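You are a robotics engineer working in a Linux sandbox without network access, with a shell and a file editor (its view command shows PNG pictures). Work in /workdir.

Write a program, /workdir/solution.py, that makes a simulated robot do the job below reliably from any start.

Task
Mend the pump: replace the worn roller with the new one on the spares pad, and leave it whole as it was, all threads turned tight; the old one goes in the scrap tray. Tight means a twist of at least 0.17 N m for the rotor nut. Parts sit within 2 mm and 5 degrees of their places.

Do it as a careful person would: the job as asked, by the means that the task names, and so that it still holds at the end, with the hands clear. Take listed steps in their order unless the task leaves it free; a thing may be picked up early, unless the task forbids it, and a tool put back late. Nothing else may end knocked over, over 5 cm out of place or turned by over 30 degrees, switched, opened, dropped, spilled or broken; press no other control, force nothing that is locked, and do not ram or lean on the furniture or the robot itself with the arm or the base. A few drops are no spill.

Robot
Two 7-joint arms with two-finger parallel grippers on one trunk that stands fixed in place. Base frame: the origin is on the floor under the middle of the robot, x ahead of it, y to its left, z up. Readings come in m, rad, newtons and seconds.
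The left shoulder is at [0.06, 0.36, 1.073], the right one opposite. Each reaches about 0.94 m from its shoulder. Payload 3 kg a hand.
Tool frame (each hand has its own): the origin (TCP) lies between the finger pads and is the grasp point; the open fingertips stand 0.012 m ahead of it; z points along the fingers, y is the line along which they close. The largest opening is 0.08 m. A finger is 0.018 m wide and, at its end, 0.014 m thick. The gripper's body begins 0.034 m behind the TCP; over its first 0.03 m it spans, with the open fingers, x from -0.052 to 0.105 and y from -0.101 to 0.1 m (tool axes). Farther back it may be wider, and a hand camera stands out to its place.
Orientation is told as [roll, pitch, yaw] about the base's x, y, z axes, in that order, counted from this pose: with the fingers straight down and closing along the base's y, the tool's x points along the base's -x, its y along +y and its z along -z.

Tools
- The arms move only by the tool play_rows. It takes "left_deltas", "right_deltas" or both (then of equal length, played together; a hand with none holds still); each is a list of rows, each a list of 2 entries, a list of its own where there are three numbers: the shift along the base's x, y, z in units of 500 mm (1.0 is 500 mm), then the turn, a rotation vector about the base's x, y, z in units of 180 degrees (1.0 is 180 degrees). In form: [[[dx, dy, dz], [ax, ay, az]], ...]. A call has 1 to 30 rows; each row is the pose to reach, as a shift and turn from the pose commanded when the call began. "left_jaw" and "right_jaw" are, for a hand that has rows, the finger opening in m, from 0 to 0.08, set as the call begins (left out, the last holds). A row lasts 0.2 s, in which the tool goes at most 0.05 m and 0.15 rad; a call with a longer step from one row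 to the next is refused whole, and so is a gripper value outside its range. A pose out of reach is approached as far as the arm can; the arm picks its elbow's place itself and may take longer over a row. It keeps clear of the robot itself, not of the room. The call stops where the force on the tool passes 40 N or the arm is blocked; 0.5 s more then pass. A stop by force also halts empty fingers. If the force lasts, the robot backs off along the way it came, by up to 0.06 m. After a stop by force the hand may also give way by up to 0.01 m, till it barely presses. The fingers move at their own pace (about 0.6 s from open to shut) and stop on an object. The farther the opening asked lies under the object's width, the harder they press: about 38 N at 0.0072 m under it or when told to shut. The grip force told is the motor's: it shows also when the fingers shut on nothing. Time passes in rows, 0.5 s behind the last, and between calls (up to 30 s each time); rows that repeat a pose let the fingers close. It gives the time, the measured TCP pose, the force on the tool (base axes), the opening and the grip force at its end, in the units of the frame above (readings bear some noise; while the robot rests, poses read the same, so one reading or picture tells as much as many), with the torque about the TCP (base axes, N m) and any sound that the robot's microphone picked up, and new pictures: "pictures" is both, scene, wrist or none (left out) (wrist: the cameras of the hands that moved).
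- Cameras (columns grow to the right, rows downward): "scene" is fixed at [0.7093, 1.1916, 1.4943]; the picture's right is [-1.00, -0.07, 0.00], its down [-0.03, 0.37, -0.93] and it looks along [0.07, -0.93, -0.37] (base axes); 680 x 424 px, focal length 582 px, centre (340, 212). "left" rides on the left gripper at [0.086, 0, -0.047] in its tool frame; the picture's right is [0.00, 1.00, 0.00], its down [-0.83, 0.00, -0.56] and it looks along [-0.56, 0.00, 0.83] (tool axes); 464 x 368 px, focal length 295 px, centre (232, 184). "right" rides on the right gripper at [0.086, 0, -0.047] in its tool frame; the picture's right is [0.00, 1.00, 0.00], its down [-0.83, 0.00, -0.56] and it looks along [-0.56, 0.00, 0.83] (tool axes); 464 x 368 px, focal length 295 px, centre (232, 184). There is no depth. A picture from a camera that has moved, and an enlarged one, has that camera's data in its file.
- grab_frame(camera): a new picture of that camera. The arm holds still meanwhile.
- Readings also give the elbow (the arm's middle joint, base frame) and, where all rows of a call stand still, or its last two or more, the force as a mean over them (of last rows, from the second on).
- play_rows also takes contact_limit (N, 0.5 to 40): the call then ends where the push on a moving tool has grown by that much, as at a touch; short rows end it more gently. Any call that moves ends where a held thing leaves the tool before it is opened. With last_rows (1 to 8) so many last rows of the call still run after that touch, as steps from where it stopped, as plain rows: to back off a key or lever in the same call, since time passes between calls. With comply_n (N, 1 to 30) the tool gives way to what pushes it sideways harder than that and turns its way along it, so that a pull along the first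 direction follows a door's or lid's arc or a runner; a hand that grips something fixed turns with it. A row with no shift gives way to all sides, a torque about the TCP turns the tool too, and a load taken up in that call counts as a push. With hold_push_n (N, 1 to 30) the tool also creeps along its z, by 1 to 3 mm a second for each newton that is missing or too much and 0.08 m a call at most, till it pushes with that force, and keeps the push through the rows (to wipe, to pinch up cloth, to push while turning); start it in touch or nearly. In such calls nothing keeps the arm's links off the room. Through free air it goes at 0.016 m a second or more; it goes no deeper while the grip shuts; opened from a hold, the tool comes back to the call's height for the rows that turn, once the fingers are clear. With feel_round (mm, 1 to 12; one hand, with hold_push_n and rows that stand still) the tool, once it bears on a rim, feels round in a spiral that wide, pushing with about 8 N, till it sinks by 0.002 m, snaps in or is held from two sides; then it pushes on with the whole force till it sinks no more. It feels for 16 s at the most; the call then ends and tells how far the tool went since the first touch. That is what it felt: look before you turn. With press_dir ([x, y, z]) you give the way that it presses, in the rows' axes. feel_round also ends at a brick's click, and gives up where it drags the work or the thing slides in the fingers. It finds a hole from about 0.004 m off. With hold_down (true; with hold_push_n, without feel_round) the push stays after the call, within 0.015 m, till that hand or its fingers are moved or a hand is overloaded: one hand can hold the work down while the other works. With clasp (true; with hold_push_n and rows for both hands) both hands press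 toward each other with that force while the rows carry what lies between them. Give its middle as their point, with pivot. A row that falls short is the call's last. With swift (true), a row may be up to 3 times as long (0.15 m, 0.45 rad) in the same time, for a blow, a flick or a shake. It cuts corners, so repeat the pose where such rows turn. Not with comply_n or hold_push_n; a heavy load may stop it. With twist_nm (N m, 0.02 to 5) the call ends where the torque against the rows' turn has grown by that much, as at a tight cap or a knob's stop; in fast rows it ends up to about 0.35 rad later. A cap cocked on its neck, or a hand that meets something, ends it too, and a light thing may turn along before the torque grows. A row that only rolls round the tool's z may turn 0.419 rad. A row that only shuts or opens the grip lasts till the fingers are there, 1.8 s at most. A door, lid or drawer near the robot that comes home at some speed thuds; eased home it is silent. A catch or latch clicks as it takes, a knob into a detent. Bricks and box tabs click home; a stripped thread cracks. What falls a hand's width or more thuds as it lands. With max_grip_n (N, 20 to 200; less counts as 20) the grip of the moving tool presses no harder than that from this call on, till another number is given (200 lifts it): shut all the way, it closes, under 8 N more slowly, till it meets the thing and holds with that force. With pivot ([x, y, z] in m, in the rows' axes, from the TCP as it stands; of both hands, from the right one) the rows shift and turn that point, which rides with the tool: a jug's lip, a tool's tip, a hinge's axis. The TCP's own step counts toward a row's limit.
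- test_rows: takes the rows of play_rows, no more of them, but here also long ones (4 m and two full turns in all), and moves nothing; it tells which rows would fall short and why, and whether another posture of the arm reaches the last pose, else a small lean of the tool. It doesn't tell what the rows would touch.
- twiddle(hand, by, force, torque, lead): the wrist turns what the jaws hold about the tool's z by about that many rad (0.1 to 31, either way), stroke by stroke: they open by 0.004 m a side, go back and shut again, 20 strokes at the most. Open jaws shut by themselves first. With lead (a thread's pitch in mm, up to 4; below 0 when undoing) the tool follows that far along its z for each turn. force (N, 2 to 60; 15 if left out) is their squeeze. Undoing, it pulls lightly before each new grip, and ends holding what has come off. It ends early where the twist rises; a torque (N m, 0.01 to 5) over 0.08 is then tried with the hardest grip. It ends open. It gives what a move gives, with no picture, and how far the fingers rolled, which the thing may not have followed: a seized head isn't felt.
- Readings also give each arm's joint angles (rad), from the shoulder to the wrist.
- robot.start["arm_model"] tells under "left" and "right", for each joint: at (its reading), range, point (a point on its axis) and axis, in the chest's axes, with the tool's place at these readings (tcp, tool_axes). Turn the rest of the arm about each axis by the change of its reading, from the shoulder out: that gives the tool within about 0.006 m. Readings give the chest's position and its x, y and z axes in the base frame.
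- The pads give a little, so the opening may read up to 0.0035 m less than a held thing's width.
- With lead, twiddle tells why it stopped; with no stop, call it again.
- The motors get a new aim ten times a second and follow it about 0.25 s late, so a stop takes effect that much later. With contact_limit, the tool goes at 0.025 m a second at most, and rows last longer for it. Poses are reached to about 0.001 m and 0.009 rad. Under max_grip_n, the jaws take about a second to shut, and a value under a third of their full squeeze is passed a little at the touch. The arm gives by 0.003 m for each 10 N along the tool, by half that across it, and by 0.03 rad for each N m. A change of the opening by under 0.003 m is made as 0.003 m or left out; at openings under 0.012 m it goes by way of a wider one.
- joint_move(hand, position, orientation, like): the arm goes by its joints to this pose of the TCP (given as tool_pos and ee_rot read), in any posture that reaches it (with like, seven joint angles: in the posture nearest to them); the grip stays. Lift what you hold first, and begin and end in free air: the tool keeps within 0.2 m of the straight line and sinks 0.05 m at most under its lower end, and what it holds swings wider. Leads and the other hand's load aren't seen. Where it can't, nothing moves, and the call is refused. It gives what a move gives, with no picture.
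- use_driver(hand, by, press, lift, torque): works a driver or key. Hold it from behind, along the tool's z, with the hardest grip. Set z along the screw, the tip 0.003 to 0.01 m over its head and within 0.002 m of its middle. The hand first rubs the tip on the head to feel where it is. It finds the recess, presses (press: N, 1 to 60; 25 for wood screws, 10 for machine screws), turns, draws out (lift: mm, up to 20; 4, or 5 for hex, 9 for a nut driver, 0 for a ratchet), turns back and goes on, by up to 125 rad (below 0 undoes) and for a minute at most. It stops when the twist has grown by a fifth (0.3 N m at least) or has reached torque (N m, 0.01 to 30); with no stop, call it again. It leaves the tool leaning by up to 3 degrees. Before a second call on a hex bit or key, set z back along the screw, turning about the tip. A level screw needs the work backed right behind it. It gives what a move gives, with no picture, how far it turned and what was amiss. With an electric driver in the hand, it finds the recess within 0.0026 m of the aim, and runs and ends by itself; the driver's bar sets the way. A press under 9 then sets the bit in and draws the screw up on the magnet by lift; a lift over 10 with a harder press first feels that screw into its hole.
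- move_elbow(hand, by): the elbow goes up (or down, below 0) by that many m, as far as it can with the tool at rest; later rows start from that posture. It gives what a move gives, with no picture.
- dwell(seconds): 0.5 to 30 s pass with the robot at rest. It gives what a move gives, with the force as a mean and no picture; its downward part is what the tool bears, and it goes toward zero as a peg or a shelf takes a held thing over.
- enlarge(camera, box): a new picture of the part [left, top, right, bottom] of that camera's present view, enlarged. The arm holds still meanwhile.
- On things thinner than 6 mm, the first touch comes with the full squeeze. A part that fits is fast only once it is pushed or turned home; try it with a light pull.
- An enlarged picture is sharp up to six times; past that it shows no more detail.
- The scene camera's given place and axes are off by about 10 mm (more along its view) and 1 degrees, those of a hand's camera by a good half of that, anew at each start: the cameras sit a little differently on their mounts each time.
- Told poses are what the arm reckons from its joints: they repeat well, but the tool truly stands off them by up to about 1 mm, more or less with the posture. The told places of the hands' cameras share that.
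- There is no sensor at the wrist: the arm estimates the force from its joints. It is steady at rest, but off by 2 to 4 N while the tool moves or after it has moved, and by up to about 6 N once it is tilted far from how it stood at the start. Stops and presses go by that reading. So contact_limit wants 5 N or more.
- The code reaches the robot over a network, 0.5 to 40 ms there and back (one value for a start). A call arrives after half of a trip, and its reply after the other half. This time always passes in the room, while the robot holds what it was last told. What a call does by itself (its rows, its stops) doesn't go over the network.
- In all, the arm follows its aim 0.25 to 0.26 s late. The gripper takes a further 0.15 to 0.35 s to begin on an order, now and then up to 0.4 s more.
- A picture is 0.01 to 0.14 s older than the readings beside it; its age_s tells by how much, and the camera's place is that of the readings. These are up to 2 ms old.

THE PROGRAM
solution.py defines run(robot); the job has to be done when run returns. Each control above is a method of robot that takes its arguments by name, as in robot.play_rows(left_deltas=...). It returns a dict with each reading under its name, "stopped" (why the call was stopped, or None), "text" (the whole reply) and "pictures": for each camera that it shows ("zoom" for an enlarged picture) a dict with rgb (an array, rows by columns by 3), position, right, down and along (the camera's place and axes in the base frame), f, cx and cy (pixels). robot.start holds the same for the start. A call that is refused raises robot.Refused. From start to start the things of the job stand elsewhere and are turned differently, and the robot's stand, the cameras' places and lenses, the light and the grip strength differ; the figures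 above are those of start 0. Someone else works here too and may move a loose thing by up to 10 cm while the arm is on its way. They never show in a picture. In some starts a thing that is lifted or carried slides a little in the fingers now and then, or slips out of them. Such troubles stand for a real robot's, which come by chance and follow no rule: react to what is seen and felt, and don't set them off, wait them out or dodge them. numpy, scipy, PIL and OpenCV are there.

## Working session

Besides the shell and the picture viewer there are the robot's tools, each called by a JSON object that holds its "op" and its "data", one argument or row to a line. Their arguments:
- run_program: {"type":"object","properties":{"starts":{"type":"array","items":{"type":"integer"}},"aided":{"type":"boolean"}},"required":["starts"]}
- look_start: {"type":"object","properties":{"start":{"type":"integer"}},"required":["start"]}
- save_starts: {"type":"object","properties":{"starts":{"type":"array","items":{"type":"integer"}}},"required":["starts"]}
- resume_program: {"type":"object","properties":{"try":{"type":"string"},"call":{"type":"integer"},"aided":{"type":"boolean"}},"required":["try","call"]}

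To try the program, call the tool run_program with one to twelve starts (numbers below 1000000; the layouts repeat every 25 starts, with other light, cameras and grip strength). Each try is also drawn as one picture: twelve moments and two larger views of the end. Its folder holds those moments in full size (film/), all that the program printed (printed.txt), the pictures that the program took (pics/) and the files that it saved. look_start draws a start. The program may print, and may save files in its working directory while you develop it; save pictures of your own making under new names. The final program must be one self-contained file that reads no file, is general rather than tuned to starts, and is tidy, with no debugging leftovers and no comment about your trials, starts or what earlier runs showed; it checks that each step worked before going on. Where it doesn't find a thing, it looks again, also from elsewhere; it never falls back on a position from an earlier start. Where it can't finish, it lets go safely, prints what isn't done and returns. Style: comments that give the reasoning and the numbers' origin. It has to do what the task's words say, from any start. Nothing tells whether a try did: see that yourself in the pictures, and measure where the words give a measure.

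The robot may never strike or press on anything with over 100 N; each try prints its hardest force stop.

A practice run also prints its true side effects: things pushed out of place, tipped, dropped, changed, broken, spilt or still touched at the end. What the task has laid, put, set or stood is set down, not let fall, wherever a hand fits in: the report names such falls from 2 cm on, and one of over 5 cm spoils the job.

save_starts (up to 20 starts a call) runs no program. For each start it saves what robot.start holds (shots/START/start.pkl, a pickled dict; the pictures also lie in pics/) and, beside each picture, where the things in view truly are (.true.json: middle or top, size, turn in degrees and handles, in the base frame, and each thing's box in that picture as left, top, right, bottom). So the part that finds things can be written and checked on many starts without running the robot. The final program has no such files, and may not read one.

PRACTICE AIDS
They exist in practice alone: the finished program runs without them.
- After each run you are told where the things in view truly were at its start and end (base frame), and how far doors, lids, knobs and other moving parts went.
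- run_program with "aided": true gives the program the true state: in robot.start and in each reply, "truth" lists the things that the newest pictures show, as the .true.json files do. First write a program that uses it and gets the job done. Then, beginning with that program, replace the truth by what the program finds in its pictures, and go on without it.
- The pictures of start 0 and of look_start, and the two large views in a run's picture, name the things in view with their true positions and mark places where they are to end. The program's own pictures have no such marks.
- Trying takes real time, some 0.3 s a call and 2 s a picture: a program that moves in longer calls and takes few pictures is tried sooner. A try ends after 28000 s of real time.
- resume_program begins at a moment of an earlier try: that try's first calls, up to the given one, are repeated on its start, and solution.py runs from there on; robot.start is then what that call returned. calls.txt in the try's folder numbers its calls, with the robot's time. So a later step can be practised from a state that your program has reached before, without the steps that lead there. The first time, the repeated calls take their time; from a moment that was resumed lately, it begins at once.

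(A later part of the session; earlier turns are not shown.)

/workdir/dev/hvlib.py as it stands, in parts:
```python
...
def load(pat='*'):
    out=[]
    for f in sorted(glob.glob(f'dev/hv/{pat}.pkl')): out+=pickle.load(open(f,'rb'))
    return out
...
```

{"op": "run_program", "data": {
  "starts": [306,307,308,309,310,311,312,313,314,315,316,317]
}}

```text
start 306: the program ran to its end; ended at 885 s after 545 calls; force stops 0; side effects: none; picture: runs/060_start306/film.png
truly, at the start (base frame, m): roller middle [0.767, 0.144, 0.947], turned -90.0 degrees; roller middle [0.767, 0.096, 0.947], turned -90.0 degrees; roller middle [0.665, 0.224, 0.884], turned 156.0 degrees; rotor plate middle [0.746, 0.12, 0.969], turned -90.0 degrees; rotor nut middle [0.753, 0.12, 0.984], turned -90.0 degrees; pump guard middle [0.753, 0.12, 0.972], turned -90.0 degrees; worn roller middle [0.725, 0.12, 0.947], turned -90.0 degrees; scrap top [0.718, -0.08, 0.874], turned -90.0 degrees; scrap tray middle [0.718, -0.08, 0.882], turned -90.0 degrees; spares pad middle [0.708, 0.3, 0.871], turned -90.0 degrees; peristaltic pump middle [0.745, 0.12, 0.93], turned -90.0 degrees
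truly, at the end (base frame, m): roller middle [0.766, 0.144, 0.947], turned -90.0 degrees; roller middle [0.766, 0.096, 0.947], turned -90.0 degrees; roller middle [0.724, 0.12, 0.947], turned -173.0 degrees; rotor plate middle [0.745, 0.12, 0.969], turned -90.0 degrees; rotor nut middle [0.753, 0.12, 0.984], turned 99.0 degrees; pump guard middle [0.753, 0.12, 0.972], turned -90.0 degrees; worn roller middle [0.719, -0.078, 0.888], turned -99.0 degrees; scrap top [0.718, -0.08, 0.874], turned -90.0 degrees
truly, parts that move: left lab cupboard door turns from 0 (shut) to 108 (open) degrees: 0 at the start, 0 to 0 on the way, 0 at the end
Trying again: the rotor nut slipped out of the fingers.
Trying again: the worn roller slipped out of the fingers.
The pump is mended.

start 307: the program ran to its end; ended at 737 s after 459 calls; force stops 0; side effects: none; picture: runs/060_start307/film.png
truly, at the start (base frame, m): roller middle [0.717, -0.006, 0.947], turned -90.0 degrees; roller middle [0.717, -0.054, 0.947], turned -90.0 degrees; roller middle [0.587, 0.105, 0.884], turned 175.0 degrees; rotor plate middle [0.696, -0.03, 0.969], turned -90.0 degrees; rotor nut middle [0.703, -0.03, 0.984], turned -90.0 degrees; pump guard middle [0.703, -0.03, 0.972], turned -90.0 degrees; worn roller middle [0.675, -0.03, 0.947], turned -90.0 degrees; scrap top [0.668, -0.23, 0.874], turned -90.0 degrees; scrap tray middle [0.668, -0.23, 0.882], turned -90.0 degrees; spares pad middle [0.658, 0.15, 0.871], turned -90.0 degrees
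truly, at the end (base frame, m): roller middle [0.717, -0.006, 0.947], turned -90.0 degrees; roller middle [0.675, -0.03, 0.947], turned 175.0 degrees; rotor plate middle [0.696, -0.03, 0.969], turned -90.0 degrees; rotor nut middle [0.703, -0.03, 0.984], turned 144.0 degrees; pump guard middle [0.703, -0.03, 0.972], turned -91.0 degrees; worn roller middle [0.67, -0.229, 0.888], turned -88.0 degrees; scrap top [0.668, -0.23, 0.874], turned -90.0 degrees
truly, parts that move: left lab cupboard door turns from 0 (shut) to 108 (open) degrees: 0 at the start, 0 to 0 on the way, 0 at the end; right lab cupboard door turns from 0 (shut) to 108 (open) degrees: 0 at the start, 0 to 0 on the way, 0 at the end
The pump is mended.

start 308: the program ran to its end; ended at 719 s after 452 calls; force stops 0; side effects: none; picture: runs/060_start308/film.png
truly, at the start (base frame, m): roller middle [0.717, -0.056, 0.947], turned -90.0 degrees; roller middle [0.717, -0.104, 0.947], turned -90.0 degrees; roller middle [0.584, -0.061, 0.884], turned -66.0 degrees; rotor plate middle [0.696, -0.08, 0.969], turned -90.0 degrees; rotor nut middle [0.703, -0.08, 0.984], turned -90.0 degrees; pump guard middle [0.703, -0.08, 0.972], turned -90.0 degrees; worn roller middle [0.675, -0.08, 0.947], turned -90.0 degrees; scrap top [0.668, -0.28, 0.874], turned -90.0 degrees; spares pad middle [0.658, 0.1, 0.871], turned -90.0 degrees; peristaltic pump middle [0.695, -0.08, 0.93], turned -90.0 degrees; scrap tray middle [0.668, -0.28, 0.882], turned -90.0 degrees
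truly, at the end (base frame, m): roller middle [0.717, -0.056, 0.947], turned -90.0 degrees; roller middle [0.717, -0.105, 0.947], turned -90.0 degrees; roller middle [0.675, -0.08, 0.947], turned -66.0 degrees; rotor plate middle [0.696, -0.08, 0.969], turned -90.0 degrees; rotor nut middle [0.703, -0.08, 0.984], turned 153.0 degrees; pump guard middle [0.703, -0.08, 0.972], turned -90.0 degrees; worn roller middle [0.669, -0.28, 0.888], turned -89.0 degrees; scrap top [0.668, -0.28, 0.874], turned -90.0 degrees; scrap tray middle [0.668, -0.28, 0.882], turned -90.0 degrees
truly, parts that move: left lab cupboard door turns from 0 (shut) to 108 (open) degrees: 0 at the start, 0 to 0 on the way, 0 at the end; right lab cupboard door turns from 0 (shut) to 108 (open) degrees: 0 at the start, 0 to 0 on the way, 0 at the end
The pump is mended.

start 309: the program ran to its end; ended at 783 s after 474 calls; force stops 0; side effects: none; picture: runs/060_start309/film.png
truly, at the start (base frame, m): roller middle [0.717, 0.094, 0.947], turned -90.0 degrees; roller middle [0.717, 0.046, 0.947], turned -90.0 degrees; roller middle [0.715, 0.347, 0.884], turned -115.0 degrees; rotor plate middle [0.696, 0.07, 0.969], turned -90.0 degrees; rotor nut middle [0.703, 0.07, 0.984], turned -90.0 degrees; pump guard middle [0.703, 0.07, 0.972], turned -90.0 degrees; worn roller middle [0.675, 0.07, 0.947], turned -90.0 degrees; scrap top [0.668, -0.13, 0.874], turned -90.0 degrees
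truly, at the end (base frame, m): roller middle [0.716, 0.094, 0.947], turned -90.0 degrees; roller middle [0.717, 0.046, 0.947], turned -90.0 degrees; roller middle [0.675, 0.07, 0.947], turned 105.0 degrees; rotor plate middle [0.695, 0.07, 0.969], turned -90.0 degrees; rotor nut middle [0.703, 0.07, 0.984], turned 157.0 degrees; pump guard middle [0.703, 0.07, 0.972], turned -90.0 degrees; worn roller middle [0.67, -0.131, 0.888], turned -90.0 degrees; scrap top [0.668, -0.13, 0.874], turned -90.0 degrees
truly, parts that move: left lab cupboard door turns from 0 (shut) to 108 (open) degrees: 0 at the start, 0 to 0 on the way, 0 at the end; right lab cupboard door turns from 0 (shut) to 108 (open) degrees: 0 at the start, 0 to 0 on the way, 0 at the end
Trying again: the new roller has to be set down and taken squarely.
The pump is mended.

start 310: the program ran to its end; ended at 772 s after 482 calls; force stops 0; side effects: none; picture: runs/060_start310/film.png
truly, at the start (base frame, m): roller middle [0.717, 0.044, 0.947], turned -90.0 degrees; roller middle [0.717, -0.004, 0.947], turned -90.0 degrees; roller middle [0.606, 0.219, 0.886], turned -72.0 degrees; rotor plate middle [0.696, 0.02, 0.969], turned -90.0 degrees; rotor nut middle [0.703, 0.02, 0.984], turned -90.0 degrees; pump guard middle [0.703, 0.02, 0.972], turned -90.0 degrees; worn roller middle [0.675, 0.02, 0.947], turned -90.0 degrees; scrap top [0.668, -0.18, 0.874], turned -90.0 degrees; scrap tray middle [0.668, -0.18, 0.882], turned -90.0 degrees; peristaltic pump middle [0.695, 0.02, 0.93], turned -90.0 degrees; spares pad middle [0.649, 0.196, 0.871], turned -97.0 degrees
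truly, at the end (base frame, m): roller middle [0.717, 0.044, 0.947], turned -90.0 degrees; roller middle [0.717, -0.004, 0.947], turned -90.0 degrees; roller middle [0.675, 0.02, 0.947], turned -71.0 degrees; rotor plate middle [0.696, 0.02, 0.969], turned -90.0 degrees; rotor nut middle [0.703, 0.02, 0.984], turned 157.0 degrees; pump guard middle [0.703, 0.02, 0.972], turned -90.0 degrees; worn roller middle [0.671, -0.18, 0.888], turned -90.0 degrees; scrap top [0.668, -0.18, 0.874], turned -90.0 degrees
truly, parts that move: left lab cupboard door turns from 0 (shut) to 108 (open) degrees: 0 at the start, 0 to 0 on the way, 0 at the end; right lab cupboard door turns from 0 (shut) to 108 (open) degrees: 0 at the start, 0 to 0 on the way, 0 at the end
The pump is mended.

start 311: the program ran to its end; ended at 745 s after 458 calls; force stops 0; side effects: none; picture: runs/060_start311/film.png
truly, at the start (base frame, m): roller middle [0.767, -0.006, 0.947], turned -90.0 degrees; roller middle [0.767, -0.054, 0.947], turned -90.0 degrees; roller middle [0.696, 0.078, 0.884], turned 15.0 degrees; rotor plate middle [0.746, -0.03, 0.969], turned -90.0 degrees; rotor nut middle [0.753, -0.03, 0.984], turned -90.0 degrees; pump guard middle [0.753, -0.03, 0.972], turned -90.0 degrees; worn roller middle [0.725, -0.03, 0.947], turned -90.0 degrees; scrap top [0.718, -0.23, 0.874], turned -90.0 degrees; spares pad middle [0.708, 0.15, 0.871], turned -90.0 degrees
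truly, at the end (base frame, m): roller middle [0.767, -0.006, 0.947], turned -90.0 degrees; roller middle [0.767, -0.054, 0.947], turned -90.0 degrees; roller middle [0.725, -0.03, 0.947], turned 75.0 degrees; rotor plate middle [0.746, -0.03, 0.969], turned -90.0 degrees; rotor nut middle [0.753, -0.03, 0.984], turned 152.0 degrees; pump guard middle [0.753, -0.03, 0.972], turned -90.0 degrees; worn roller middle [0.721, -0.229, 0.888], turned -100.0 degrees; scrap top [0.718, -0.23, 0.874], turned -90.0 degrees
truly, parts that move: right lab cupboard door turns from 0 (shut) to 108 (open) degrees: 0 at the start, 0 to 0 on the way, 0 at the end; left lab cupboard door turns from 0 (shut) to 108 (open) degrees: 0 at the start, 0 to 0 on the way, 0 at the end
The pump is mended.

start 312: the program ran to its end; ended at 759 s after 483 calls; force stops 0; side effects: none; picture: runs/060_start312/film.png
truly, at the start (base frame, m): roller middle [0.717, -0.056, 0.947], turned -90.0 degrees; roller middle [0.717, -0.104, 0.947], turned -90.0 degrees; roller middle [0.722, 0.083, 0.884], turned -35.0 degrees; rotor plate middle [0.696, -0.08, 0.969], turned -90.0 degrees; rotor nut middle [0.703, -0.08, 0.984], turned -90.0 degrees; pump guard middle [0.703, -0.08, 0.972], turned -90.0 degrees; worn roller middle [0.675, -0.08, 0.947], turned -90.0 degrees; scrap top [0.668, -0.28, 0.874], turned -90.0 degrees; spares pad middle [0.658, 0.1, 0.871], turned -90.0 degrees; scrap tray middle [0.668, -0.28, 0.882], turned -90.0 degrees
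truly, at the end (base frame, m): roller middle [0.717, -0.056, 0.947], turned -90.0 degrees; roller middle [0.717, -0.104, 0.947], turned -90.0 degrees; roller middle [0.675, -0.08, 0.947], turned -75.0 degrees; rotor plate middle [0.696, -0.08, 0.969], turned -91.0 degrees; rotor nut middle [0.703, -0.08, 0.984], turned 148.0 degrees; pump guard middle [0.703, -0.08, 0.972], turned -90.0 degrees; worn roller middle [0.669, -0.281, 0.888], turned -91.0 degrees; scrap top [0.668, -0.28, 0.874], turned -90.0 degrees; scrap tray middle [0.668, -0.28, 0.882], turned -90.0 degrees
truly, parts that move: left lab cupboard door turns from 0 (shut) to 108 (open) degrees: 0 at the start, 0 to 0 on the way, 0 at the end; right lab cupboard door turns from 0 (shut) to 108 (open) degrees: 0 at the start, 0 to 0 on the way, 0 at the end
The pump is mended.

start 313: the program ran to its end; ended at 855 s after 544 calls; force stops 0; side effects: none; picture: runs/060_start313/film.png
truly, at the start (base frame, m): roller middle [0.717, -0.056, 0.947], turned -90.0 degrees; roller middle [0.717, -0.104, 0.947], turned -90.0 degrees; roller middle [0.745, 0.088, 0.884], turned -171.0 degrees; rotor plate middle [0.696, -0.08, 0.969], turned -90.0 degrees; rotor nut middle [0.703, -0.08, 0.984], turned -90.0 degrees; pump guard middle [0.703, -0.08, 0.972], turned -90.0 degrees; worn roller middle [0.675, -0.08, 0.947], turned -90.0 degrees; scrap top [0.668, -0.28, 0.874], turned -90.0 degrees; scrap tray middle [0.668, -0.28, 0.882], turned -90.0 degrees; spares pad middle [0.658, 0.1, 0.871], turned -90.0 degrees; peristaltic pump middle [0.695, -0.08, 0.93], turned -90.0 degrees
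truly, at the end (base frame, m): roller middle [0.717, -0.056, 0.947], turned -90.0 degrees; roller middle [0.717, -0.104, 0.947], turned -90.0 degrees; roller middle [0.675, -0.08, 0.947], turned 165.0 degrees; rotor plate middle [0.696, -0.079, 0.969], turned -90.0 degrees; rotor nut middle [0.703, -0.08, 0.984], turned 139.0 degrees; pump guard middle [0.703, -0.08, 0.972], turned -91.0 degrees; worn roller middle [0.67, -0.279, 0.888], turned -87.0 degrees; scrap top [0.668, -0.28, 0.874], turned -90.0 degrees; scrap tray middle [0.668, -0.28, 0.882], turned -90.0 degrees
truly, parts that move: left lab cupboard door turns from 0 (shut) to 108 (open) degrees: 0 at the start, 0 to 0 on the way, 0 at the end; right lab cupboard door turns from 0 (shut) to 108 (open) degrees: 0 at the start, 0 to 0 on the way, 0 at the end
Trying again: the new roller is no longer where it was.
Trying again: the new roller has to be set down and taken squarely.
The pump is mended.

start 314: the program ran to its end; ended at 1021 s after 644 calls; force stops 0; side effects: none; picture: runs/060_start314/film.png
truly, at the start (base frame, m): roller middle [0.717, 0.144, 0.947], turned -90.0 degrees; roller middle [0.717, 0.096, 0.947], turned -90.0 degrees; roller middle [0.761, 0.404, 0.884], turned -140.0 degrees; rotor plate middle [0.696, 0.12, 0.969], turned -90.0 degrees; rotor nut middle [0.703, 0.12, 0.984], turned -90.0 degrees; pump guard middle [0.703, 0.12, 0.972], turned -90.0 degrees; worn roller middle [0.675, 0.12, 0.947], turned -90.0 degrees; scrap top [0.668, -0.08, 0.874], turned -90.0 degrees; scrap tray middle [0.668, -0.08, 0.882], turned -90.0 degrees
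truly, at the end (base frame, m): roller middle [0.717, 0.144, 0.947], turned -90.0 degrees; roller middle [0.675, 0.12, 0.947], turned 75.0 degrees; rotor plate middle [0.696, 0.12, 0.969], turned -90.0 degrees; rotor nut middle [0.703, 0.12, 0.984], turned 0.0 degrees; pump guard middle [0.703, 0.12, 0.972], turned -90.0 degrees; worn roller middle [0.67, -0.081, 0.888], turned -90.0 degrees; scrap top [0.669, -0.08, 0.874], turned -90.0 degrees; spares pad middle [0.658, 0.3, 0.871], turned -90.0 degrees
truly, parts that move: left lab cupboard door turns from 0 (shut) to 108 (open) degrees: 0 at the start, 0 to 0 on the way, 0 at the end; right lab cupboard door turns from 0 (shut) to 108 (open) degrees: 0 at the start, 0 to 0 on the way, 0 at the end
Trying again: the guard slipped out of the fingers.
Trying again: the new roller slipped out of the fingers.
Trying again: the new roller has to be set down and taken squarely.
Trying again: the rotor nut slipped out of the fingers.
The pump is mended.

start 315: the program ran to its end; ended at 734 s after 470 calls; force stops 0; side effects: none; picture: runs/060_start315/film.png
truly, at the start (base frame, m): roller middle [0.717, 0.144, 0.947], turned -90.0 degrees; roller middle [0.717, 0.096, 0.947], turned -90.0 degrees; roller middle [0.613, 0.391, 0.884], turned -53.0 degrees; rotor plate middle [0.696, 0.12, 0.969], turned -90.0 degrees; rotor nut middle [0.703, 0.12, 0.984], turned -90.0 degrees; pump guard middle [0.703, 0.12, 0.972], turned -90.0 degrees; worn roller middle [0.675, 0.12, 0.947], turned -90.0 degrees; scrap top [0.668, -0.08, 0.874], turned -90.0 degrees
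truly, at the end (base frame, m): roller middle [0.717, 0.144, 0.947], turned -90.0 degrees; roller middle [0.717, 0.096, 0.947], turned -90.0 degrees; roller middle [0.675, 0.12, 0.947], turned -53.0 degrees; rotor plate middle [0.696, 0.12, 0.969], turned -90.0 degrees; pump guard middle [0.703, 0.12, 0.972], turned -89.0 degrees; worn roller middle [0.671, -0.082, 0.888], turned -90.0 degrees; scrap top [0.668, -0.08, 0.874], turned -90.0 degrees; spares pad middle [0.658, 0.3, 0.871], turned -90.0 degrees
truly, parts that move: left lab cupboard door turns from 0 (shut) to 108 (open) degrees: 0 at the start, 0 to 0 on the way, 0 at the end; right lab cupboard door turns from 0 (shut) to 108 (open) degrees: 0 at the start, 0 to 0 on the way, 0 at the end
The pump is mended.

start 316: the program ran to its end; ended at 736 s after 459 calls; force stops 0; side effects: none; picture: runs/060_start316/film.png
truly, at the start (base frame, m): roller middle [0.717, 0.044, 0.947], turned -90.0 degrees; roller middle [0.717, -0.004, 0.947], turned -90.0 degrees; roller middle [0.825, 0.15, 0.884], turned 96.0 degrees; rotor plate middle [0.696, 0.02, 0.969], turned -90.0 degrees; rotor nut middle [0.703, 0.02, 0.984], turned -90.0 degrees; pump guard middle [0.703, 0.02, 0.972], turned -90.0 degrees; worn roller middle [0.675, 0.02, 0.947], turned -90.0 degrees; scrap top [0.668, -0.18, 0.874], turned -90.0 degrees
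truly, at the end (base frame, m): roller middle [0.717, 0.044, 0.947], turned -90.0 degrees; roller middle [0.675, 0.02, 0.947], turned 97.0 degrees; rotor plate middle [0.695, 0.02, 0.969], turned -90.0 degrees; rotor nut middle [0.703, 0.02, 0.984], turned 159.0 degrees; pump guard middle [0.703, 0.02, 0.972], turned -90.0 degrees; worn roller middle [0.669, -0.179, 0.888], turned -89.0 degrees; scrap top [0.669, -0.18, 0.874], turned -90.0 degrees
truly, parts that move: left lab cupboard door turns from 0 (shut) to 108 (open) degrees: 0 at the start, 0 to 0 on the way, 0 at the end; right lab cupboard door turns from 0 (shut) to 108 (open) degrees: 0 at the start, 0 to 0 on the way, 0 at the end
The pump is mended.

start 317: the program ran to its end; ended at 823 s after 518 calls; force stops 0; side effects: none; picture: runs/060_start317/film.png
truly, at the start (base frame, m): roller middle [0.717, 0.044, 0.947], turned -90.0 degrees; roller middle [0.717, -0.004, 0.947], turned -90.0 degrees; roller middle [0.737, 0.264, 0.884], turned 170.0 degrees; rotor plate middle [0.696, 0.02, 0.969], turned -90.0 degrees; rotor nut middle [0.703, 0.02, 0.984], turned -90.0 degrees; pump guard middle [0.703, 0.02, 0.972], turned -90.0 degrees; worn roller middle [0.675, 0.02, 0.947], turned -90.0 degrees; scrap top [0.668, -0.18, 0.874], turned -90.0 degrees; scrap tray middle [0.668, -0.18, 0.882], turned -90.0 degrees; peristaltic pump middle [0.695, 0.02, 0.93], turned -90.0 degrees; spares pad middle [0.658, 0.2, 0.871], turned -90.0 degrees
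truly, at the end (base frame, m): roller middle [0.717, 0.044, 0.947], turned -90.0 degrees; roller middle [0.717, -0.004, 0.947], turned -90.0 degrees; roller middle [0.675, 0.02, 0.947], turned 79.0 degrees; rotor plate middle [0.696, 0.02, 0.969], turned -90.0 degrees; rotor nut middle [0.703, 0.02, 0.984], turned 155.0 degrees; pump guard middle [0.703, 0.02, 0.972], turned -89.0 degrees; worn roller middle [0.67, -0.179, 0.888], turned -113.0 degrees; scrap top [0.668, -0.18, 0.874], turned -90.0 degrees
truly, parts that move: left lab cupboard door turns from 0 (shut) to 108 (open) degrees: 0 at the start, 0 to 0 on the way, 0 at the end; right lab cupboard door turns from 0 (shut) to 108 (open) degrees: 0 at the start, 0 to 0 on the way, 0 at the end
Trying again: the rotor nut slipped out of the fingers.
The pump is mended.
```

```bash
cd /workdir; ls runs/060_start315/pics | grep png | tail -8; python3 - <<'E'
import glob,cv2,numpy as np
F=sorted(glob.glob('/workdir/runs/060_start315/pics/*.png'))[-6:]
ims=[cv2.resize(cv2.imread(f),(464,368)) for f in F]
for im,f in zip(ims,F): cv2.putText(im,f.split('/')[-1],(5,20),0,0.6,(0,255,255),2)
cv2.imwrite('/workdir/dev/m.png',np.vstack([np.hstack(ims[:3]),np.hstack(ims[3:])]))
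E
```

```text
359_zoom.png
362_zoom.png
365_zoom.png
370_zoom.png
483_zoom.png
486_zoom.png
489_zoom.png
493_zoom.png
```

View /workdir/dev/m.png

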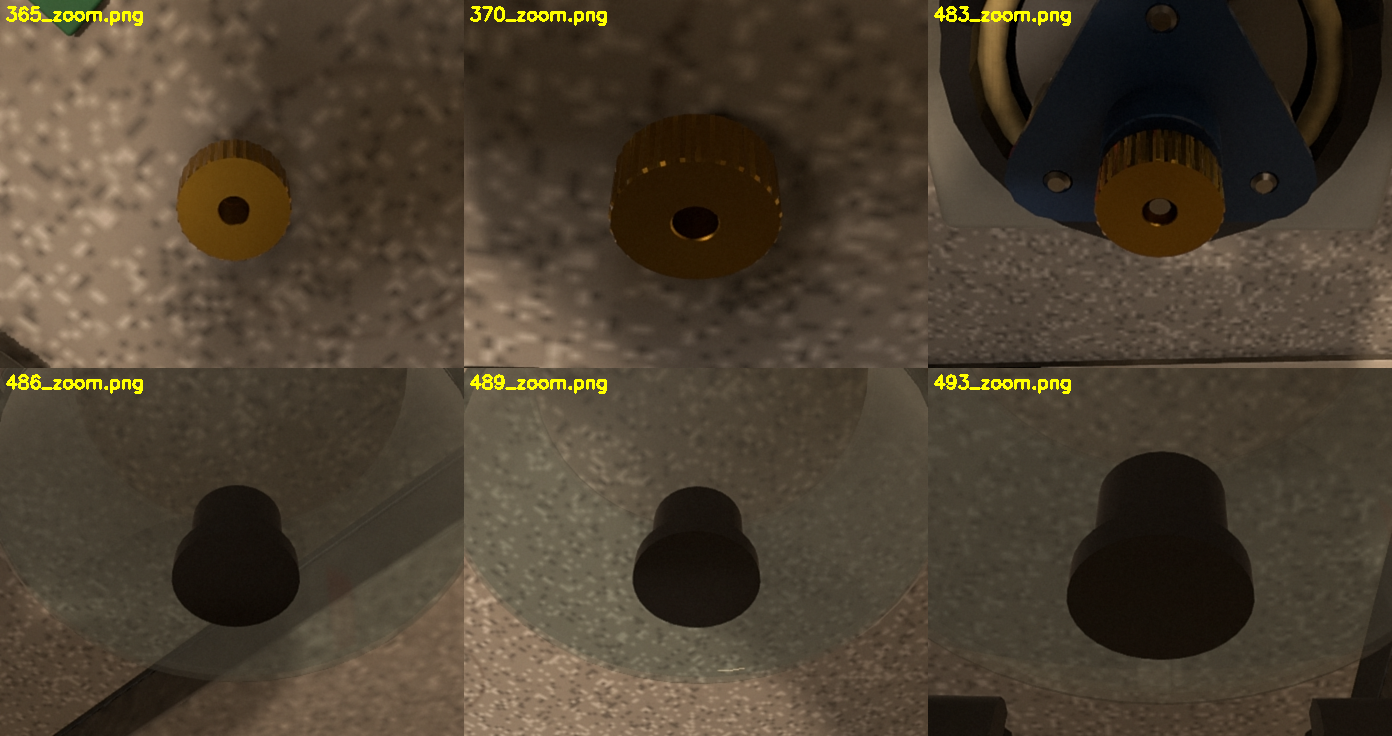

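View /workdir/runs/060_start315/film.png

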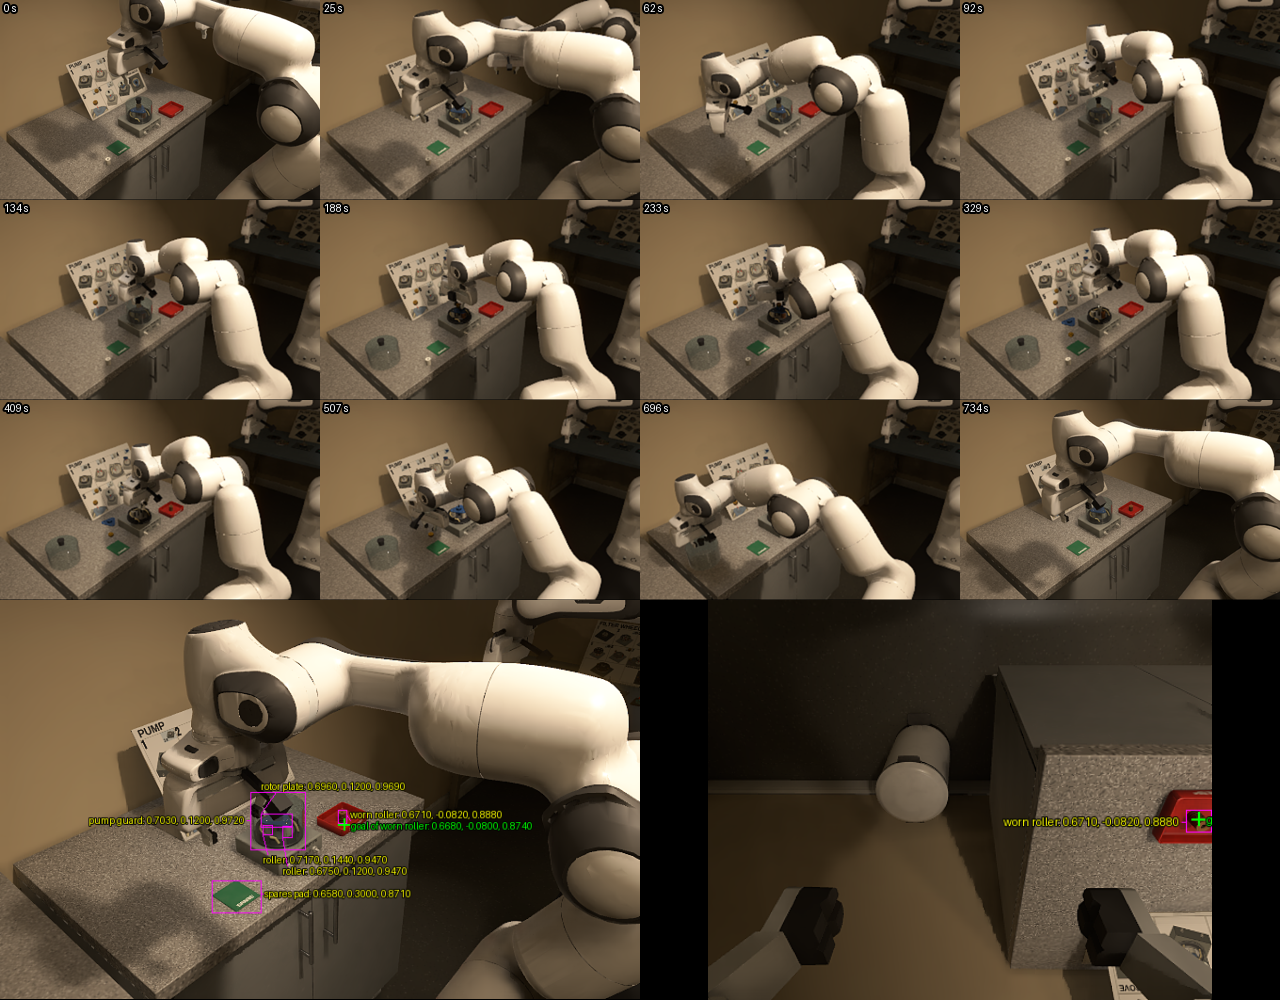

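{"op": "run_program", "data": {
  "starts": [318,319,320,321,322,323,324,325,326,327,328,329]
}}

```text
start 318: the program ran to its end; ended at 767 s after 477 calls; force stops 0; side effects: none; picture: runs/061_start318/film.png
truly, at the start (base frame, m): roller middle [0.817, 0.144, 0.947], turned -90.0 degrees; roller middle [0.817, 0.096, 0.947], turned -90.0 degrees; roller middle [0.7, 0.225, 0.884], turned -161.0 degrees; rotor plate middle [0.796, 0.12, 0.969], turned -90.0 degrees; rotor nut middle [0.803, 0.12, 0.984], turned -90.0 degrees; pump guard middle [0.803, 0.12, 0.972], turned -90.0 degrees; worn roller middle [0.775, 0.12, 0.947], turned -90.0 degrees; scrap top [0.768, -0.08, 0.874], turned -90.0 degrees; scrap tray middle [0.768, -0.08, 0.882], turned -90.0 degrees
truly, at the end (base frame, m): roller middle [0.817, 0.144, 0.947], turned -90.0 degrees; roller middle [0.817, 0.096, 0.947], turned -90.0 degrees; roller middle [0.775, 0.12, 0.947], turned -150.0 degrees; rotor plate middle [0.796, 0.12, 0.969], turned -90.0 degrees; rotor nut middle [0.803, 0.12, 0.984], turned 161.0 degrees; pump guard middle [0.803, 0.12, 0.972], turned -90.0 degrees; worn roller middle [0.772, -0.08, 0.888], turned -89.0 degrees; scrap top [0.768, -0.08, 0.874], turned -90.0 degrees
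truly, parts that move: left lab cupboard door turns from 0 (shut) to 108 (open) degrees: 0 at the start, 0 to 0 on the way, 0 at the end; right lab cupboard door turns from 0 (shut) to 108 (open) degrees: 0 at the start, 0 to 0 on the way, 0 at the end
The pump is mended.

start 319: the program ran to its end; ended at 760 s after 479 calls; force stops 0; side effects: none; picture: runs/061_start319/film.png
truly, at the start (base frame, m): roller middle [0.767, 0.044, 0.947], turned -90.0 degrees; roller middle [0.767, -0.004, 0.947], turned -90.0 degrees; roller middle [0.651, 0.125, 0.884], turned 158.0 degrees; rotor plate middle [0.746, 0.02, 0.969], turned -90.0 degrees; rotor nut middle [0.753, 0.02, 0.984], turned -90.0 degrees; pump guard middle [0.753, 0.02, 0.972], turned -90.0 degrees; worn roller middle [0.725, 0.02, 0.947], turned -90.0 degrees; scrap top [0.718, -0.18, 0.874], turned -90.0 degrees; spares pad middle [0.708, 0.2, 0.871], turned -90.0 degrees; scrap tray middle [0.718, -0.18, 0.882], turned -90.0 degrees
truly, at the end (base frame, m): roller middle [0.767, 0.044, 0.947], turned -90.0 degrees; roller middle [0.767, -0.004, 0.947], turned -90.0 degrees; roller middle [0.725, 0.02, 0.947], turned 167.0 degrees; rotor plate middle [0.746, 0.02, 0.969], turned -90.0 degrees; rotor nut middle [0.753, 0.02, 0.984], turned 160.0 degrees; pump guard middle [0.753, 0.02, 0.972], turned -91.0 degrees; worn roller middle [0.723, -0.182, 0.888], turned -110.0 degrees; scrap top [0.718, -0.18, 0.874], turned -90.0 degrees
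truly, parts that move: left lab cupboard door turns from 0 (shut) to 108 (open) degrees: 0 at the start, 0 to 0 on the way, 0 at the end; right lab cupboard door turns from 0 (shut) to 108 (open) degrees: 0 at the start, 0 to 0 on the way, 0 at the end
The pump is mended.

start 320: the program ran to its end; ended at 715 s after 455 calls; force stops 0; side effects: none; picture: runs/061_start320/film.png
truly, at the start (base frame, m): roller middle [0.717, 0.094, 0.947], turned -90.0 degrees; roller middle [0.717, 0.046, 0.947], turned -90.0 degrees; roller middle [0.734, 0.206, 0.884], turned -14.0 degrees; rotor plate middle [0.696, 0.07, 0.969], turned -90.0 degrees; rotor nut middle [0.703, 0.07, 0.984], turned -90.0 degrees; pump guard middle [0.703, 0.07, 0.972], turned -90.0 degrees; worn roller middle [0.675, 0.07, 0.947], turned -90.0 degrees; scrap top [0.668, -0.13, 0.874], turned -90.0 degrees; spares pad middle [0.658, 0.25, 0.871], turned -90.0 degrees; peristaltic pump middle [0.695, 0.07, 0.93], turned -90.0 degrees
truly, at the end (base frame, m): roller middle [0.717, 0.094, 0.947], turned -90.0 degrees; roller middle [0.717, 0.046, 0.947], turned -90.0 degrees; roller middle [0.675, 0.07, 0.947], turned 66.0 degrees; rotor plate middle [0.696, 0.07, 0.969], turned -90.0 degrees; rotor nut middle [0.703, 0.07, 0.984], turned 162.0 degrees; pump guard middle [0.703, 0.07, 0.972], turned -89.0 degrees; worn roller middle [0.67, -0.13, 0.888], turned -91.0 degrees; scrap top [0.669, -0.13, 0.874], turned -90.0 degrees
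truly, parts that move: left lab cupboard door turns from 0 (shut) to 108 (open) degrees: 0 at the start, 0 to 0 on the way, 0 at the end; right lab cupboard door turns from 0 (shut) to 108 (open) degrees: 0 at the start, 0 to 0 on the way, 0 at the end
The pump is mended.

start 321: the program ran to its end; ended at 734 s after 466 calls; force stops 0; side effects: none; picture: runs/061_start321/film.png
truly, at the start (base frame, m): roller middle [0.717, 0.094, 0.947], turned -90.0 degrees; roller middle [0.717, 0.046, 0.947], turned -90.0 degrees; roller middle [0.698, 0.314, 0.884], turned -107.0 degrees; rotor plate middle [0.696, 0.07, 0.969], turned -90.0 degrees; rotor nut middle [0.703, 0.07, 0.984], turned -90.0 degrees; pump guard middle [0.703, 0.07, 0.972], turned -90.0 degrees; worn roller middle [0.675, 0.07, 0.947], turned -90.0 degrees; scrap top [0.668, -0.13, 0.874], turned -90.0 degrees; scrap tray middle [0.668, -0.13, 0.882], turned -90.0 degrees; spares pad middle [0.658, 0.25, 0.871], turned -90.0 degrees
truly, at the end (base frame, m): roller middle [0.717, 0.094, 0.947], turned -90.0 degrees; roller middle [0.717, 0.046, 0.947], turned -90.0 degrees; roller middle [0.675, 0.07, 0.947], turned 163.0 degrees; rotor plate middle [0.696, 0.07, 0.969], turned -90.0 degrees; rotor nut middle [0.703, 0.07, 0.984], turned 150.0 degrees; pump guard middle [0.703, 0.07, 0.972], turned -90.0 degrees; worn roller middle [0.671, -0.132, 0.888], turned -90.0 degrees; scrap top [0.668, -0.13, 0.874], turned -90.0 degrees
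truly, parts that move: left lab cupboard door turns from 0 (shut) to 108 (open) degrees: 0 at the start, 0 to 0 on the way, 0 at the end; right lab cupboard door turns from 0 (shut) to 108 (open) degrees: 0 at the start, 0 to 0 on the way, 0 at the end
The pump is mended.

start 322: the program ran to its end; ended at 817 s after 501 calls; force stops 0; side effects: none; picture: runs/061_start322/film.png
truly, at the start (base frame, m): roller middle [0.817, 0.144, 0.947], turned -90.0 degrees; roller middle [0.817, 0.096, 0.947], turned -90.0 degrees; roller middle [0.83, 0.359, 0.884], turned 130.0 degrees; rotor plate middle [0.796, 0.12, 0.969], turned -90.0 degrees; rotor nut middle [0.803, 0.12, 0.984], turned -90.0 degrees; pump guard middle [0.803, 0.12, 0.972], turned -90.0 degrees; worn roller middle [0.775, 0.12, 0.947], turned -90.0 degrees; scrap top [0.768, -0.08, 0.874], turned -90.0 degrees; scrap tray middle [0.768, -0.08, 0.882], turned -90.0 degrees
truly, at the end (base frame, m): roller middle [0.817, 0.144, 0.947], turned -90.0 degrees; roller middle [0.775, 0.12, 0.947], turned 42.0 degrees; rotor plate middle [0.806, 0.126, 0.969], turned 150.0 degrees; rotor nut middle [0.803, 0.12, 0.984], turned 160.0 degrees; pump guard middle [0.803, 0.12, 0.972], turned -90.0 degrees; worn roller middle [0.773, -0.078, 0.888], turned -92.0 degrees; scrap top [0.768, -0.08, 0.874], turned -90.0 degrees
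truly, parts that move: left lab cupboard door turns from 0 (shut) to 108 (open) degrees: 0 at the start, 0 to 0 on the way, 0 at the end; right lab cupboard door turns from 0 (shut) to 108 (open) degrees: 0 at the start, 0 to 0 on the way, 0 at the end
Trying again: the rotor plate is no longer where it was.
The pump is mended.

start 323: the program ran to its end; ended at 713 s after 453 calls; force stops 0; side effects: none; picture: runs/061_start323/film.png
truly, at the start (base frame, m): roller middle [0.717, 0.144, 0.947], turned -90.0 degrees; roller middle [0.717, 0.096, 0.947], turned -90.0 degrees; roller middle [0.733, 0.246, 0.884], turned -133.0 degrees; rotor plate middle [0.696, 0.12, 0.969], turned -90.0 degrees; rotor nut middle [0.703, 0.12, 0.984], turned -90.0 degrees; pump guard middle [0.703, 0.12, 0.972], turned -90.0 degrees; worn roller middle [0.675, 0.12, 0.947], turned -90.0 degrees; scrap top [0.668, -0.08, 0.874], turned -90.0 degrees; scrap tray middle [0.668, -0.08, 0.882], turned -90.0 degrees
truly, at the end (base frame, m): roller middle [0.716, 0.144, 0.947], turned -90.0 degrees; roller middle [0.716, 0.096, 0.947], turned -90.0 degrees; roller middle [0.674, 0.12, 0.947], turned -42.0 degrees; rotor plate middle [0.695, 0.12, 0.969], turned -90.0 degrees; rotor nut middle [0.703, 0.12, 0.984], turned 153.0 degrees; pump guard middle [0.703, 0.12, 0.972], turned -90.0 degrees; worn roller middle [0.67, -0.08, 0.888], turned -90.0 degrees; scrap top [0.668, -0.08, 0.874], turned -90.0 degrees; spares pad middle [0.658, 0.3, 0.871], turned -90.0 degrees
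truly, parts that move: left lab cupboard door turns from 0 (shut) to 108 (open) degrees: 0 at the start, 0 to 0 on the way, 0 at the end; right lab cupboard door turns from 0 (shut) to 108 (open) degrees: 0 at the start, 0 to 0 on the way, 0 at the end
The pump is mended.

start 324: the program ran to its end; ended at 784 s after 488 calls; force stops 0; side effects: none; picture: runs/061_start324/film.png
truly, at the start (base frame, m): roller middle [0.717, 0.044, 0.947], turned -90.0 degrees; roller middle [0.717, -0.004, 0.947], turned -90.0 degrees; roller middle [0.773, 0.141, 0.884], turned 175.0 degrees; rotor plate middle [0.696, 0.02, 0.969], turned -90.0 degrees; rotor nut middle [0.703, 0.02, 0.984], turned -90.0 degrees; pump guard middle [0.703, 0.02, 0.972], turned -90.0 degrees; worn roller middle [0.675, 0.02, 0.947], turned -90.0 degrees; scrap top [0.668, -0.18, 0.874], turned -90.0 degrees; scrap tray middle [0.668, -0.18, 0.882], turned -90.0 degrees; spares pad middle [0.658, 0.2, 0.871], turned -90.0 degrees
truly, at the end (base frame, m): roller middle [0.717, 0.044, 0.947], turned -90.0 degrees; roller middle [0.675, 0.02, 0.947], turned -96.0 degrees; rotor plate middle [0.696, 0.02, 0.969], turned -90.0 degrees; rotor nut middle [0.703, 0.02, 0.984], turned 154.0 degrees; pump guard middle [0.703, 0.02, 0.972], turned -89.0 degrees; worn roller middle [0.67, -0.18, 0.888], turned -90.0 degrees; scrap top [0.669, -0.18, 0.874], turned -90.0 degrees
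truly, parts that move: left lab cupboard door turns from 0 (shut) to 108 (open) degrees: 0 at the start, 0 to 0 on the way, 0 at the end; right lab cupboard door turns from 0 (shut) to 108 (open) degrees: 0 at the start, 0 to 0 on the way, 0 at the end
Trying again: the rotor plate is no longer where it was.
The pump is mended.

start 325: the program ran to its end; ended at 781 s after 487 calls; force stops 0; side effects: none; picture: runs/061_start325/film.png
truly, at the start (base frame, m): roller middle [0.817, 0.144, 0.947], turned -90.0 degrees; roller middle [0.817, 0.096, 0.947], turned -90.0 degrees; roller middle [0.851, 0.29, 0.884], turned 70.0 degrees; rotor plate middle [0.796, 0.12, 0.969], turned -90.0 degrees; rotor nut middle [0.803, 0.12, 0.984], turned -90.0 degrees; pump guard middle [0.803, 0.12, 0.972], turned -90.0 degrees; worn roller middle [0.775, 0.12, 0.947], turned -90.0 degrees; scrap top [0.768, -0.08, 0.874], turned -90.0 degrees; spares pad middle [0.758, 0.3, 0.871], turned -90.0 degrees; scrap tray middle [0.768, -0.08, 0.882], turned -90.0 degrees
truly, at the end (base frame, m): roller middle [0.816, 0.144, 0.947], turned -90.0 degrees; roller middle [0.816, 0.096, 0.947], turned -90.0 degrees; roller middle [0.774, 0.12, 0.947], turned 47.0 degrees; rotor plate middle [0.795, 0.12, 0.969], turned -90.0 degrees; rotor nut middle [0.803, 0.12, 0.984], turned 100.0 degrees; pump guard middle [0.803, 0.12, 0.972], turned -91.0 degrees; worn roller middle [0.771, -0.079, 0.888], turned -90.0 degrees; scrap top [0.768, -0.08, 0.874], turned -90.0 degrees
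truly, parts that move: left lab cupboard door turns from 0 (shut) to 108 (open) degrees: 0 at the start, 0 to 0 on the way, 0 at the end; right lab cupboard door turns from 0 (shut) to 108 (open) degrees: 0 at the start, 0 to 0 on the way, 0 at the end
The pump is mended.

start 326: the program ran to its end; ended at 734 s after 471 calls; force stops 0; side effects: none; picture: runs/061_start326/film.png
truly, at the start (base frame, m): roller middle [0.717, -0.006, 0.947], turned -90.0 degrees; roller middle [0.717, -0.054, 0.947], turned -90.0 degrees; roller middle [0.753, 0.168, 0.884], turned -36.0 degrees; rotor plate middle [0.696, -0.03, 0.969], turned -90.0 degrees; rotor nut middle [0.703, -0.03, 0.984], turned -90.0 degrees; pump guard middle [0.703, -0.03, 0.972], turned -90.0 degrees; worn roller middle [0.675, -0.03, 0.947], turned -90.0 degrees; scrap top [0.668, -0.23, 0.874], turned -90.0 degrees; scrap tray middle [0.668, -0.23, 0.882], turned -90.0 degrees; spares pad middle [0.658, 0.15, 0.871], turned -90.0 degrees; peristaltic pump middle [0.695, -0.03, 0.93], turned -90.0 degrees
truly, at the end (base frame, m): roller middle [0.717, -0.006, 0.947], turned -90.0 degrees; roller middle [0.717, -0.054, 0.947], turned -90.0 degrees; roller middle [0.675, -0.03, 0.947], turned -35.0 degrees; rotor plate middle [0.696, -0.03, 0.969], turned -90.0 degrees; rotor nut middle [0.703, -0.03, 0.984], turned 150.0 degrees; pump guard middle [0.703, -0.03, 0.972], turned -91.0 degrees; worn roller middle [0.67, -0.229, 0.888], turned -88.0 degrees; scrap top [0.669, -0.23, 0.874], turned -90.0 degrees
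truly, parts that move: left lab cupboard door turns from 0 (shut) to 108 (open) degrees: 0 at the start, 0 to 0 on the way, 0 at the end; right lab cupboard door turns from 0 (shut) to 108 (open) degrees: 0 at the start, 0 to 0 on the way, 0 at the end
The pump is mended.

start 327: the program ran to its end; ended at 743 s after 469 calls; force stops 0; side effects: none; picture: runs/061_start327/film.png
truly, at the start (base frame, m): roller middle [0.817, 0.144, 0.947], turned -90.0 degrees; roller middle [0.817, 0.096, 0.947], turned -90.0 degrees; roller middle [0.744, 0.235, 0.884], turned -115.0 degrees; rotor plate middle [0.796, 0.12, 0.969], turned -90.0 degrees; rotor nut middle [0.803, 0.12, 0.984], turned -90.0 degrees; pump guard middle [0.803, 0.12, 0.972], turned -90.0 degrees; worn roller middle [0.775, 0.12, 0.947], turned -90.0 degrees; scrap top [0.768, -0.08, 0.874], turned -90.0 degrees; scrap tray middle [0.768, -0.08, 0.882], turned -90.0 degrees
truly, at the end (base frame, m): roller middle [0.817, 0.144, 0.947], turned -90.0 degrees; roller middle [0.817, 0.096, 0.947], turned -90.0 degrees; roller middle [0.775, 0.12, 0.947], turned -54.0 degrees; rotor plate middle [0.796, 0.12, 0.969], turned -90.0 degrees; rotor nut middle [0.803, 0.12, 0.984], turned 143.0 degrees; pump guard middle [0.803, 0.12, 0.972], turned -90.0 degrees; worn roller middle [0.772, -0.078, 0.888], turned -100.0 degrees; scrap top [0.768, -0.08, 0.874], turned -90.0 degrees
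truly, parts that move: left lab cupboard door turns from 0 (shut) to 108 (open) degrees: 0 at the start, 0 to 0 on the way, 0 at the end; right lab cupboard door turns from 0 (shut) to 108 (open) degrees: 0 at the start, 0 to 0 on the way, 0 at the end
The pump is mended.

start 328: the program ran to its end; ended at 735 s after 478 calls; force stops 0; side effects: none; picture: runs/061_start328/film.png
truly, at the start (base frame, m): roller middle [0.717, 0.144, 0.947], turned -90.0 degrees; roller middle [0.717, 0.096, 0.947], turned -90.0 degrees; roller middle [0.786, 0.242, 0.884], turned 120.0 degrees; rotor plate middle [0.696, 0.12, 0.969], turned -90.0 degrees; rotor nut middle [0.703, 0.12, 0.984], turned -90.0 degrees; pump guard middle [0.703, 0.12, 0.972], turned -90.0 degrees; worn roller middle [0.675, 0.12, 0.947], turned -90.0 degrees; scrap top [0.668, -0.08, 0.874], turned -90.0 degrees; scrap tray middle [0.668, -0.08, 0.882], turned -90.0 degrees; peristaltic pump middle [0.695, 0.12, 0.93], turned -90.0 degrees; spares pad middle [0.658, 0.3, 0.871], turned -90.0 degrees
truly, at the end (base frame, m): roller middle [0.716, 0.144, 0.947], turned -90.0 degrees; roller middle [0.716, 0.096, 0.947], turned -90.0 degrees; roller middle [0.675, 0.12, 0.947], turned -150.0 degrees; rotor plate middle [0.695, 0.12, 0.969], turned -90.0 degrees; rotor nut middle [0.703, 0.12, 0.984], turned 162.0 degrees; pump guard middle [0.703, 0.12, 0.972], turned -90.0 degrees; worn roller middle [0.671, -0.08, 0.888], turned -90.0 degrees; scrap top [0.668, -0.08, 0.874], turned -90.0 degrees; spares pad middle [0.658, 0.3, 0.871], turned -90.0 degrees
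truly, parts that move: left lab cupboard door turns from 0 (shut) to 108 (open) degrees: 0 at the start, 0 to 0 on the way, 0 at the end; right lab cupboard door turns from 0 (shut) to 108 (open) degrees: 0 at the start, 0 to 0 on the way, 0 at the end
The pump is mended.

start 329: the program ran to its end; ended at 737 s after 466 calls; force stops 0; side effects: none; picture: runs/061_start329/film.png
truly, at the start (base frame, m): roller middle [0.767, -0.006, 0.947], turned -90.0 degrees; roller middle [0.767, -0.054, 0.947], turned -90.0 degrees; roller middle [0.747, -0.146, 0.884], turned 105.0 degrees; rotor plate middle [0.746, -0.03, 0.969], turned -90.0 degrees; rotor nut middle [0.753, -0.03, 0.984], turned -90.0 degrees; pump guard middle [0.753, -0.03, 0.972], turned -90.0 degrees; worn roller middle [0.725, -0.03, 0.947], turned -90.0 degrees; scrap top [0.718, -0.23, 0.874], turned -90.0 degrees; scrap tray middle [0.718, -0.23, 0.882], turned -90.0 degrees; spares pad middle [0.708, 0.15, 0.871], turned -90.0 degrees; peristaltic pump middle [0.745, -0.03, 0.93], turned -90.0 degrees
truly, at the end (base frame, m): roller middle [0.767, -0.006, 0.947], turned -90.0 degrees; roller middle [0.767, -0.055, 0.947], turned -90.0 degrees; roller middle [0.725, -0.03, 0.947], turned 15.0 degrees; rotor plate middle [0.746, -0.03, 0.969], turned -90.0 degrees; rotor nut middle [0.753, -0.03, 0.984], turned 150.0 degrees; pump guard middle [0.753, -0.03, 0.972], turned -90.0 degrees; worn roller middle [0.719, -0.23, 0.888], turned -50.0 degrees; scrap top [0.718, -0.23, 0.874], turned -90.0 degrees
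truly, parts that move: right lab cupboard door turns from 0 (shut) to 108 (open) degrees: 0 at the start, 0 to 0 on the way, 0 at the end
The pump is mended.
```

```bash
cd /workdir; ls runs/061_start322/pics | grep png | tr '\n' ' ' | cut -c1-1500; python3 - <<'E'
import glob,cv2,numpy as np,json
F=sorted(glob.glob('/workdir/runs/061_start322/pics/*.png'))
keep=[]
for f in F:
    n=int(f.split('/')[-1][:3])
    if n<130: continue
    im=cv2.imread(f); b,g,r=[im[...,i].astype(float) for i in range(3)]
    if 'zoom' in f and ((b>1.15*r)&(b>20)).mean()>0.04: keep.append(f)
ims=[]
for f in keep[:12]:
    im=cv2.resize(cv2.imread(f),(348,276)); j=json.load(open(f[:-3]+'json'))
    im=np.uint8(np.clip((im/np.percentile(im,98))**0.7*255,0,255))
    cv2.putText(im,f.split('/')[-1][:3]+' cam %.2f,%.2f right %.0f'%(*j['position'][:2],np.degrees(np.arctan2(j['right'][1],j['right'][0]))),(5,20),0,0.55,(0,255,255),2); ims.append(im)
ims+=[ims[0]*0]*(12-len(ims))
cv2.imwrite('/workdir/dev/m.png',np.vstack([np.hstack(ims[i:i+4]) for i in (0,4,8)]))
E
```

```text
000_left.png 000_right.png 000_scene.png 006_right.png 011_right.png 017_right.png 022_right.png 026_right.png 029_right.png 033_right.png 036_right.png 042_left.png 047_left.png 054_left.png 059_left.png 063_left.png 066_left.png 070_left.png 073_left.png 077_zoom.png 086_zoom.png 090_zoom.png 093_zoom.png 110_zoom.png 196_zoom.png 200_zoom.png 218_right.png 222_right.png 227_zoom.png 230_left.png 234_zoom.png 252_right.png 255_right.png 258_zoom.png 262_zoom.png 267_zoom.png 270_zoom.png 273_zoom.png 278_zoom.png 311_zoom.png 313_zoom.png 316_zoom.png 319_zoom.png 322_zoom.png 327_zoom.png 331_zoom.png 334_zoom.png 337_zoom.png 342_left.png 345_left.png 348_left.png 351_zoom.png 354_zoom.png 358_zoom.png 372_zoom.png 390_zoom.png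 393_zoom.png 396_zoom.png 400_zoom.png 515_zoom.png 519_zoom.png 522_zoom.png 526_zoom.png 
```

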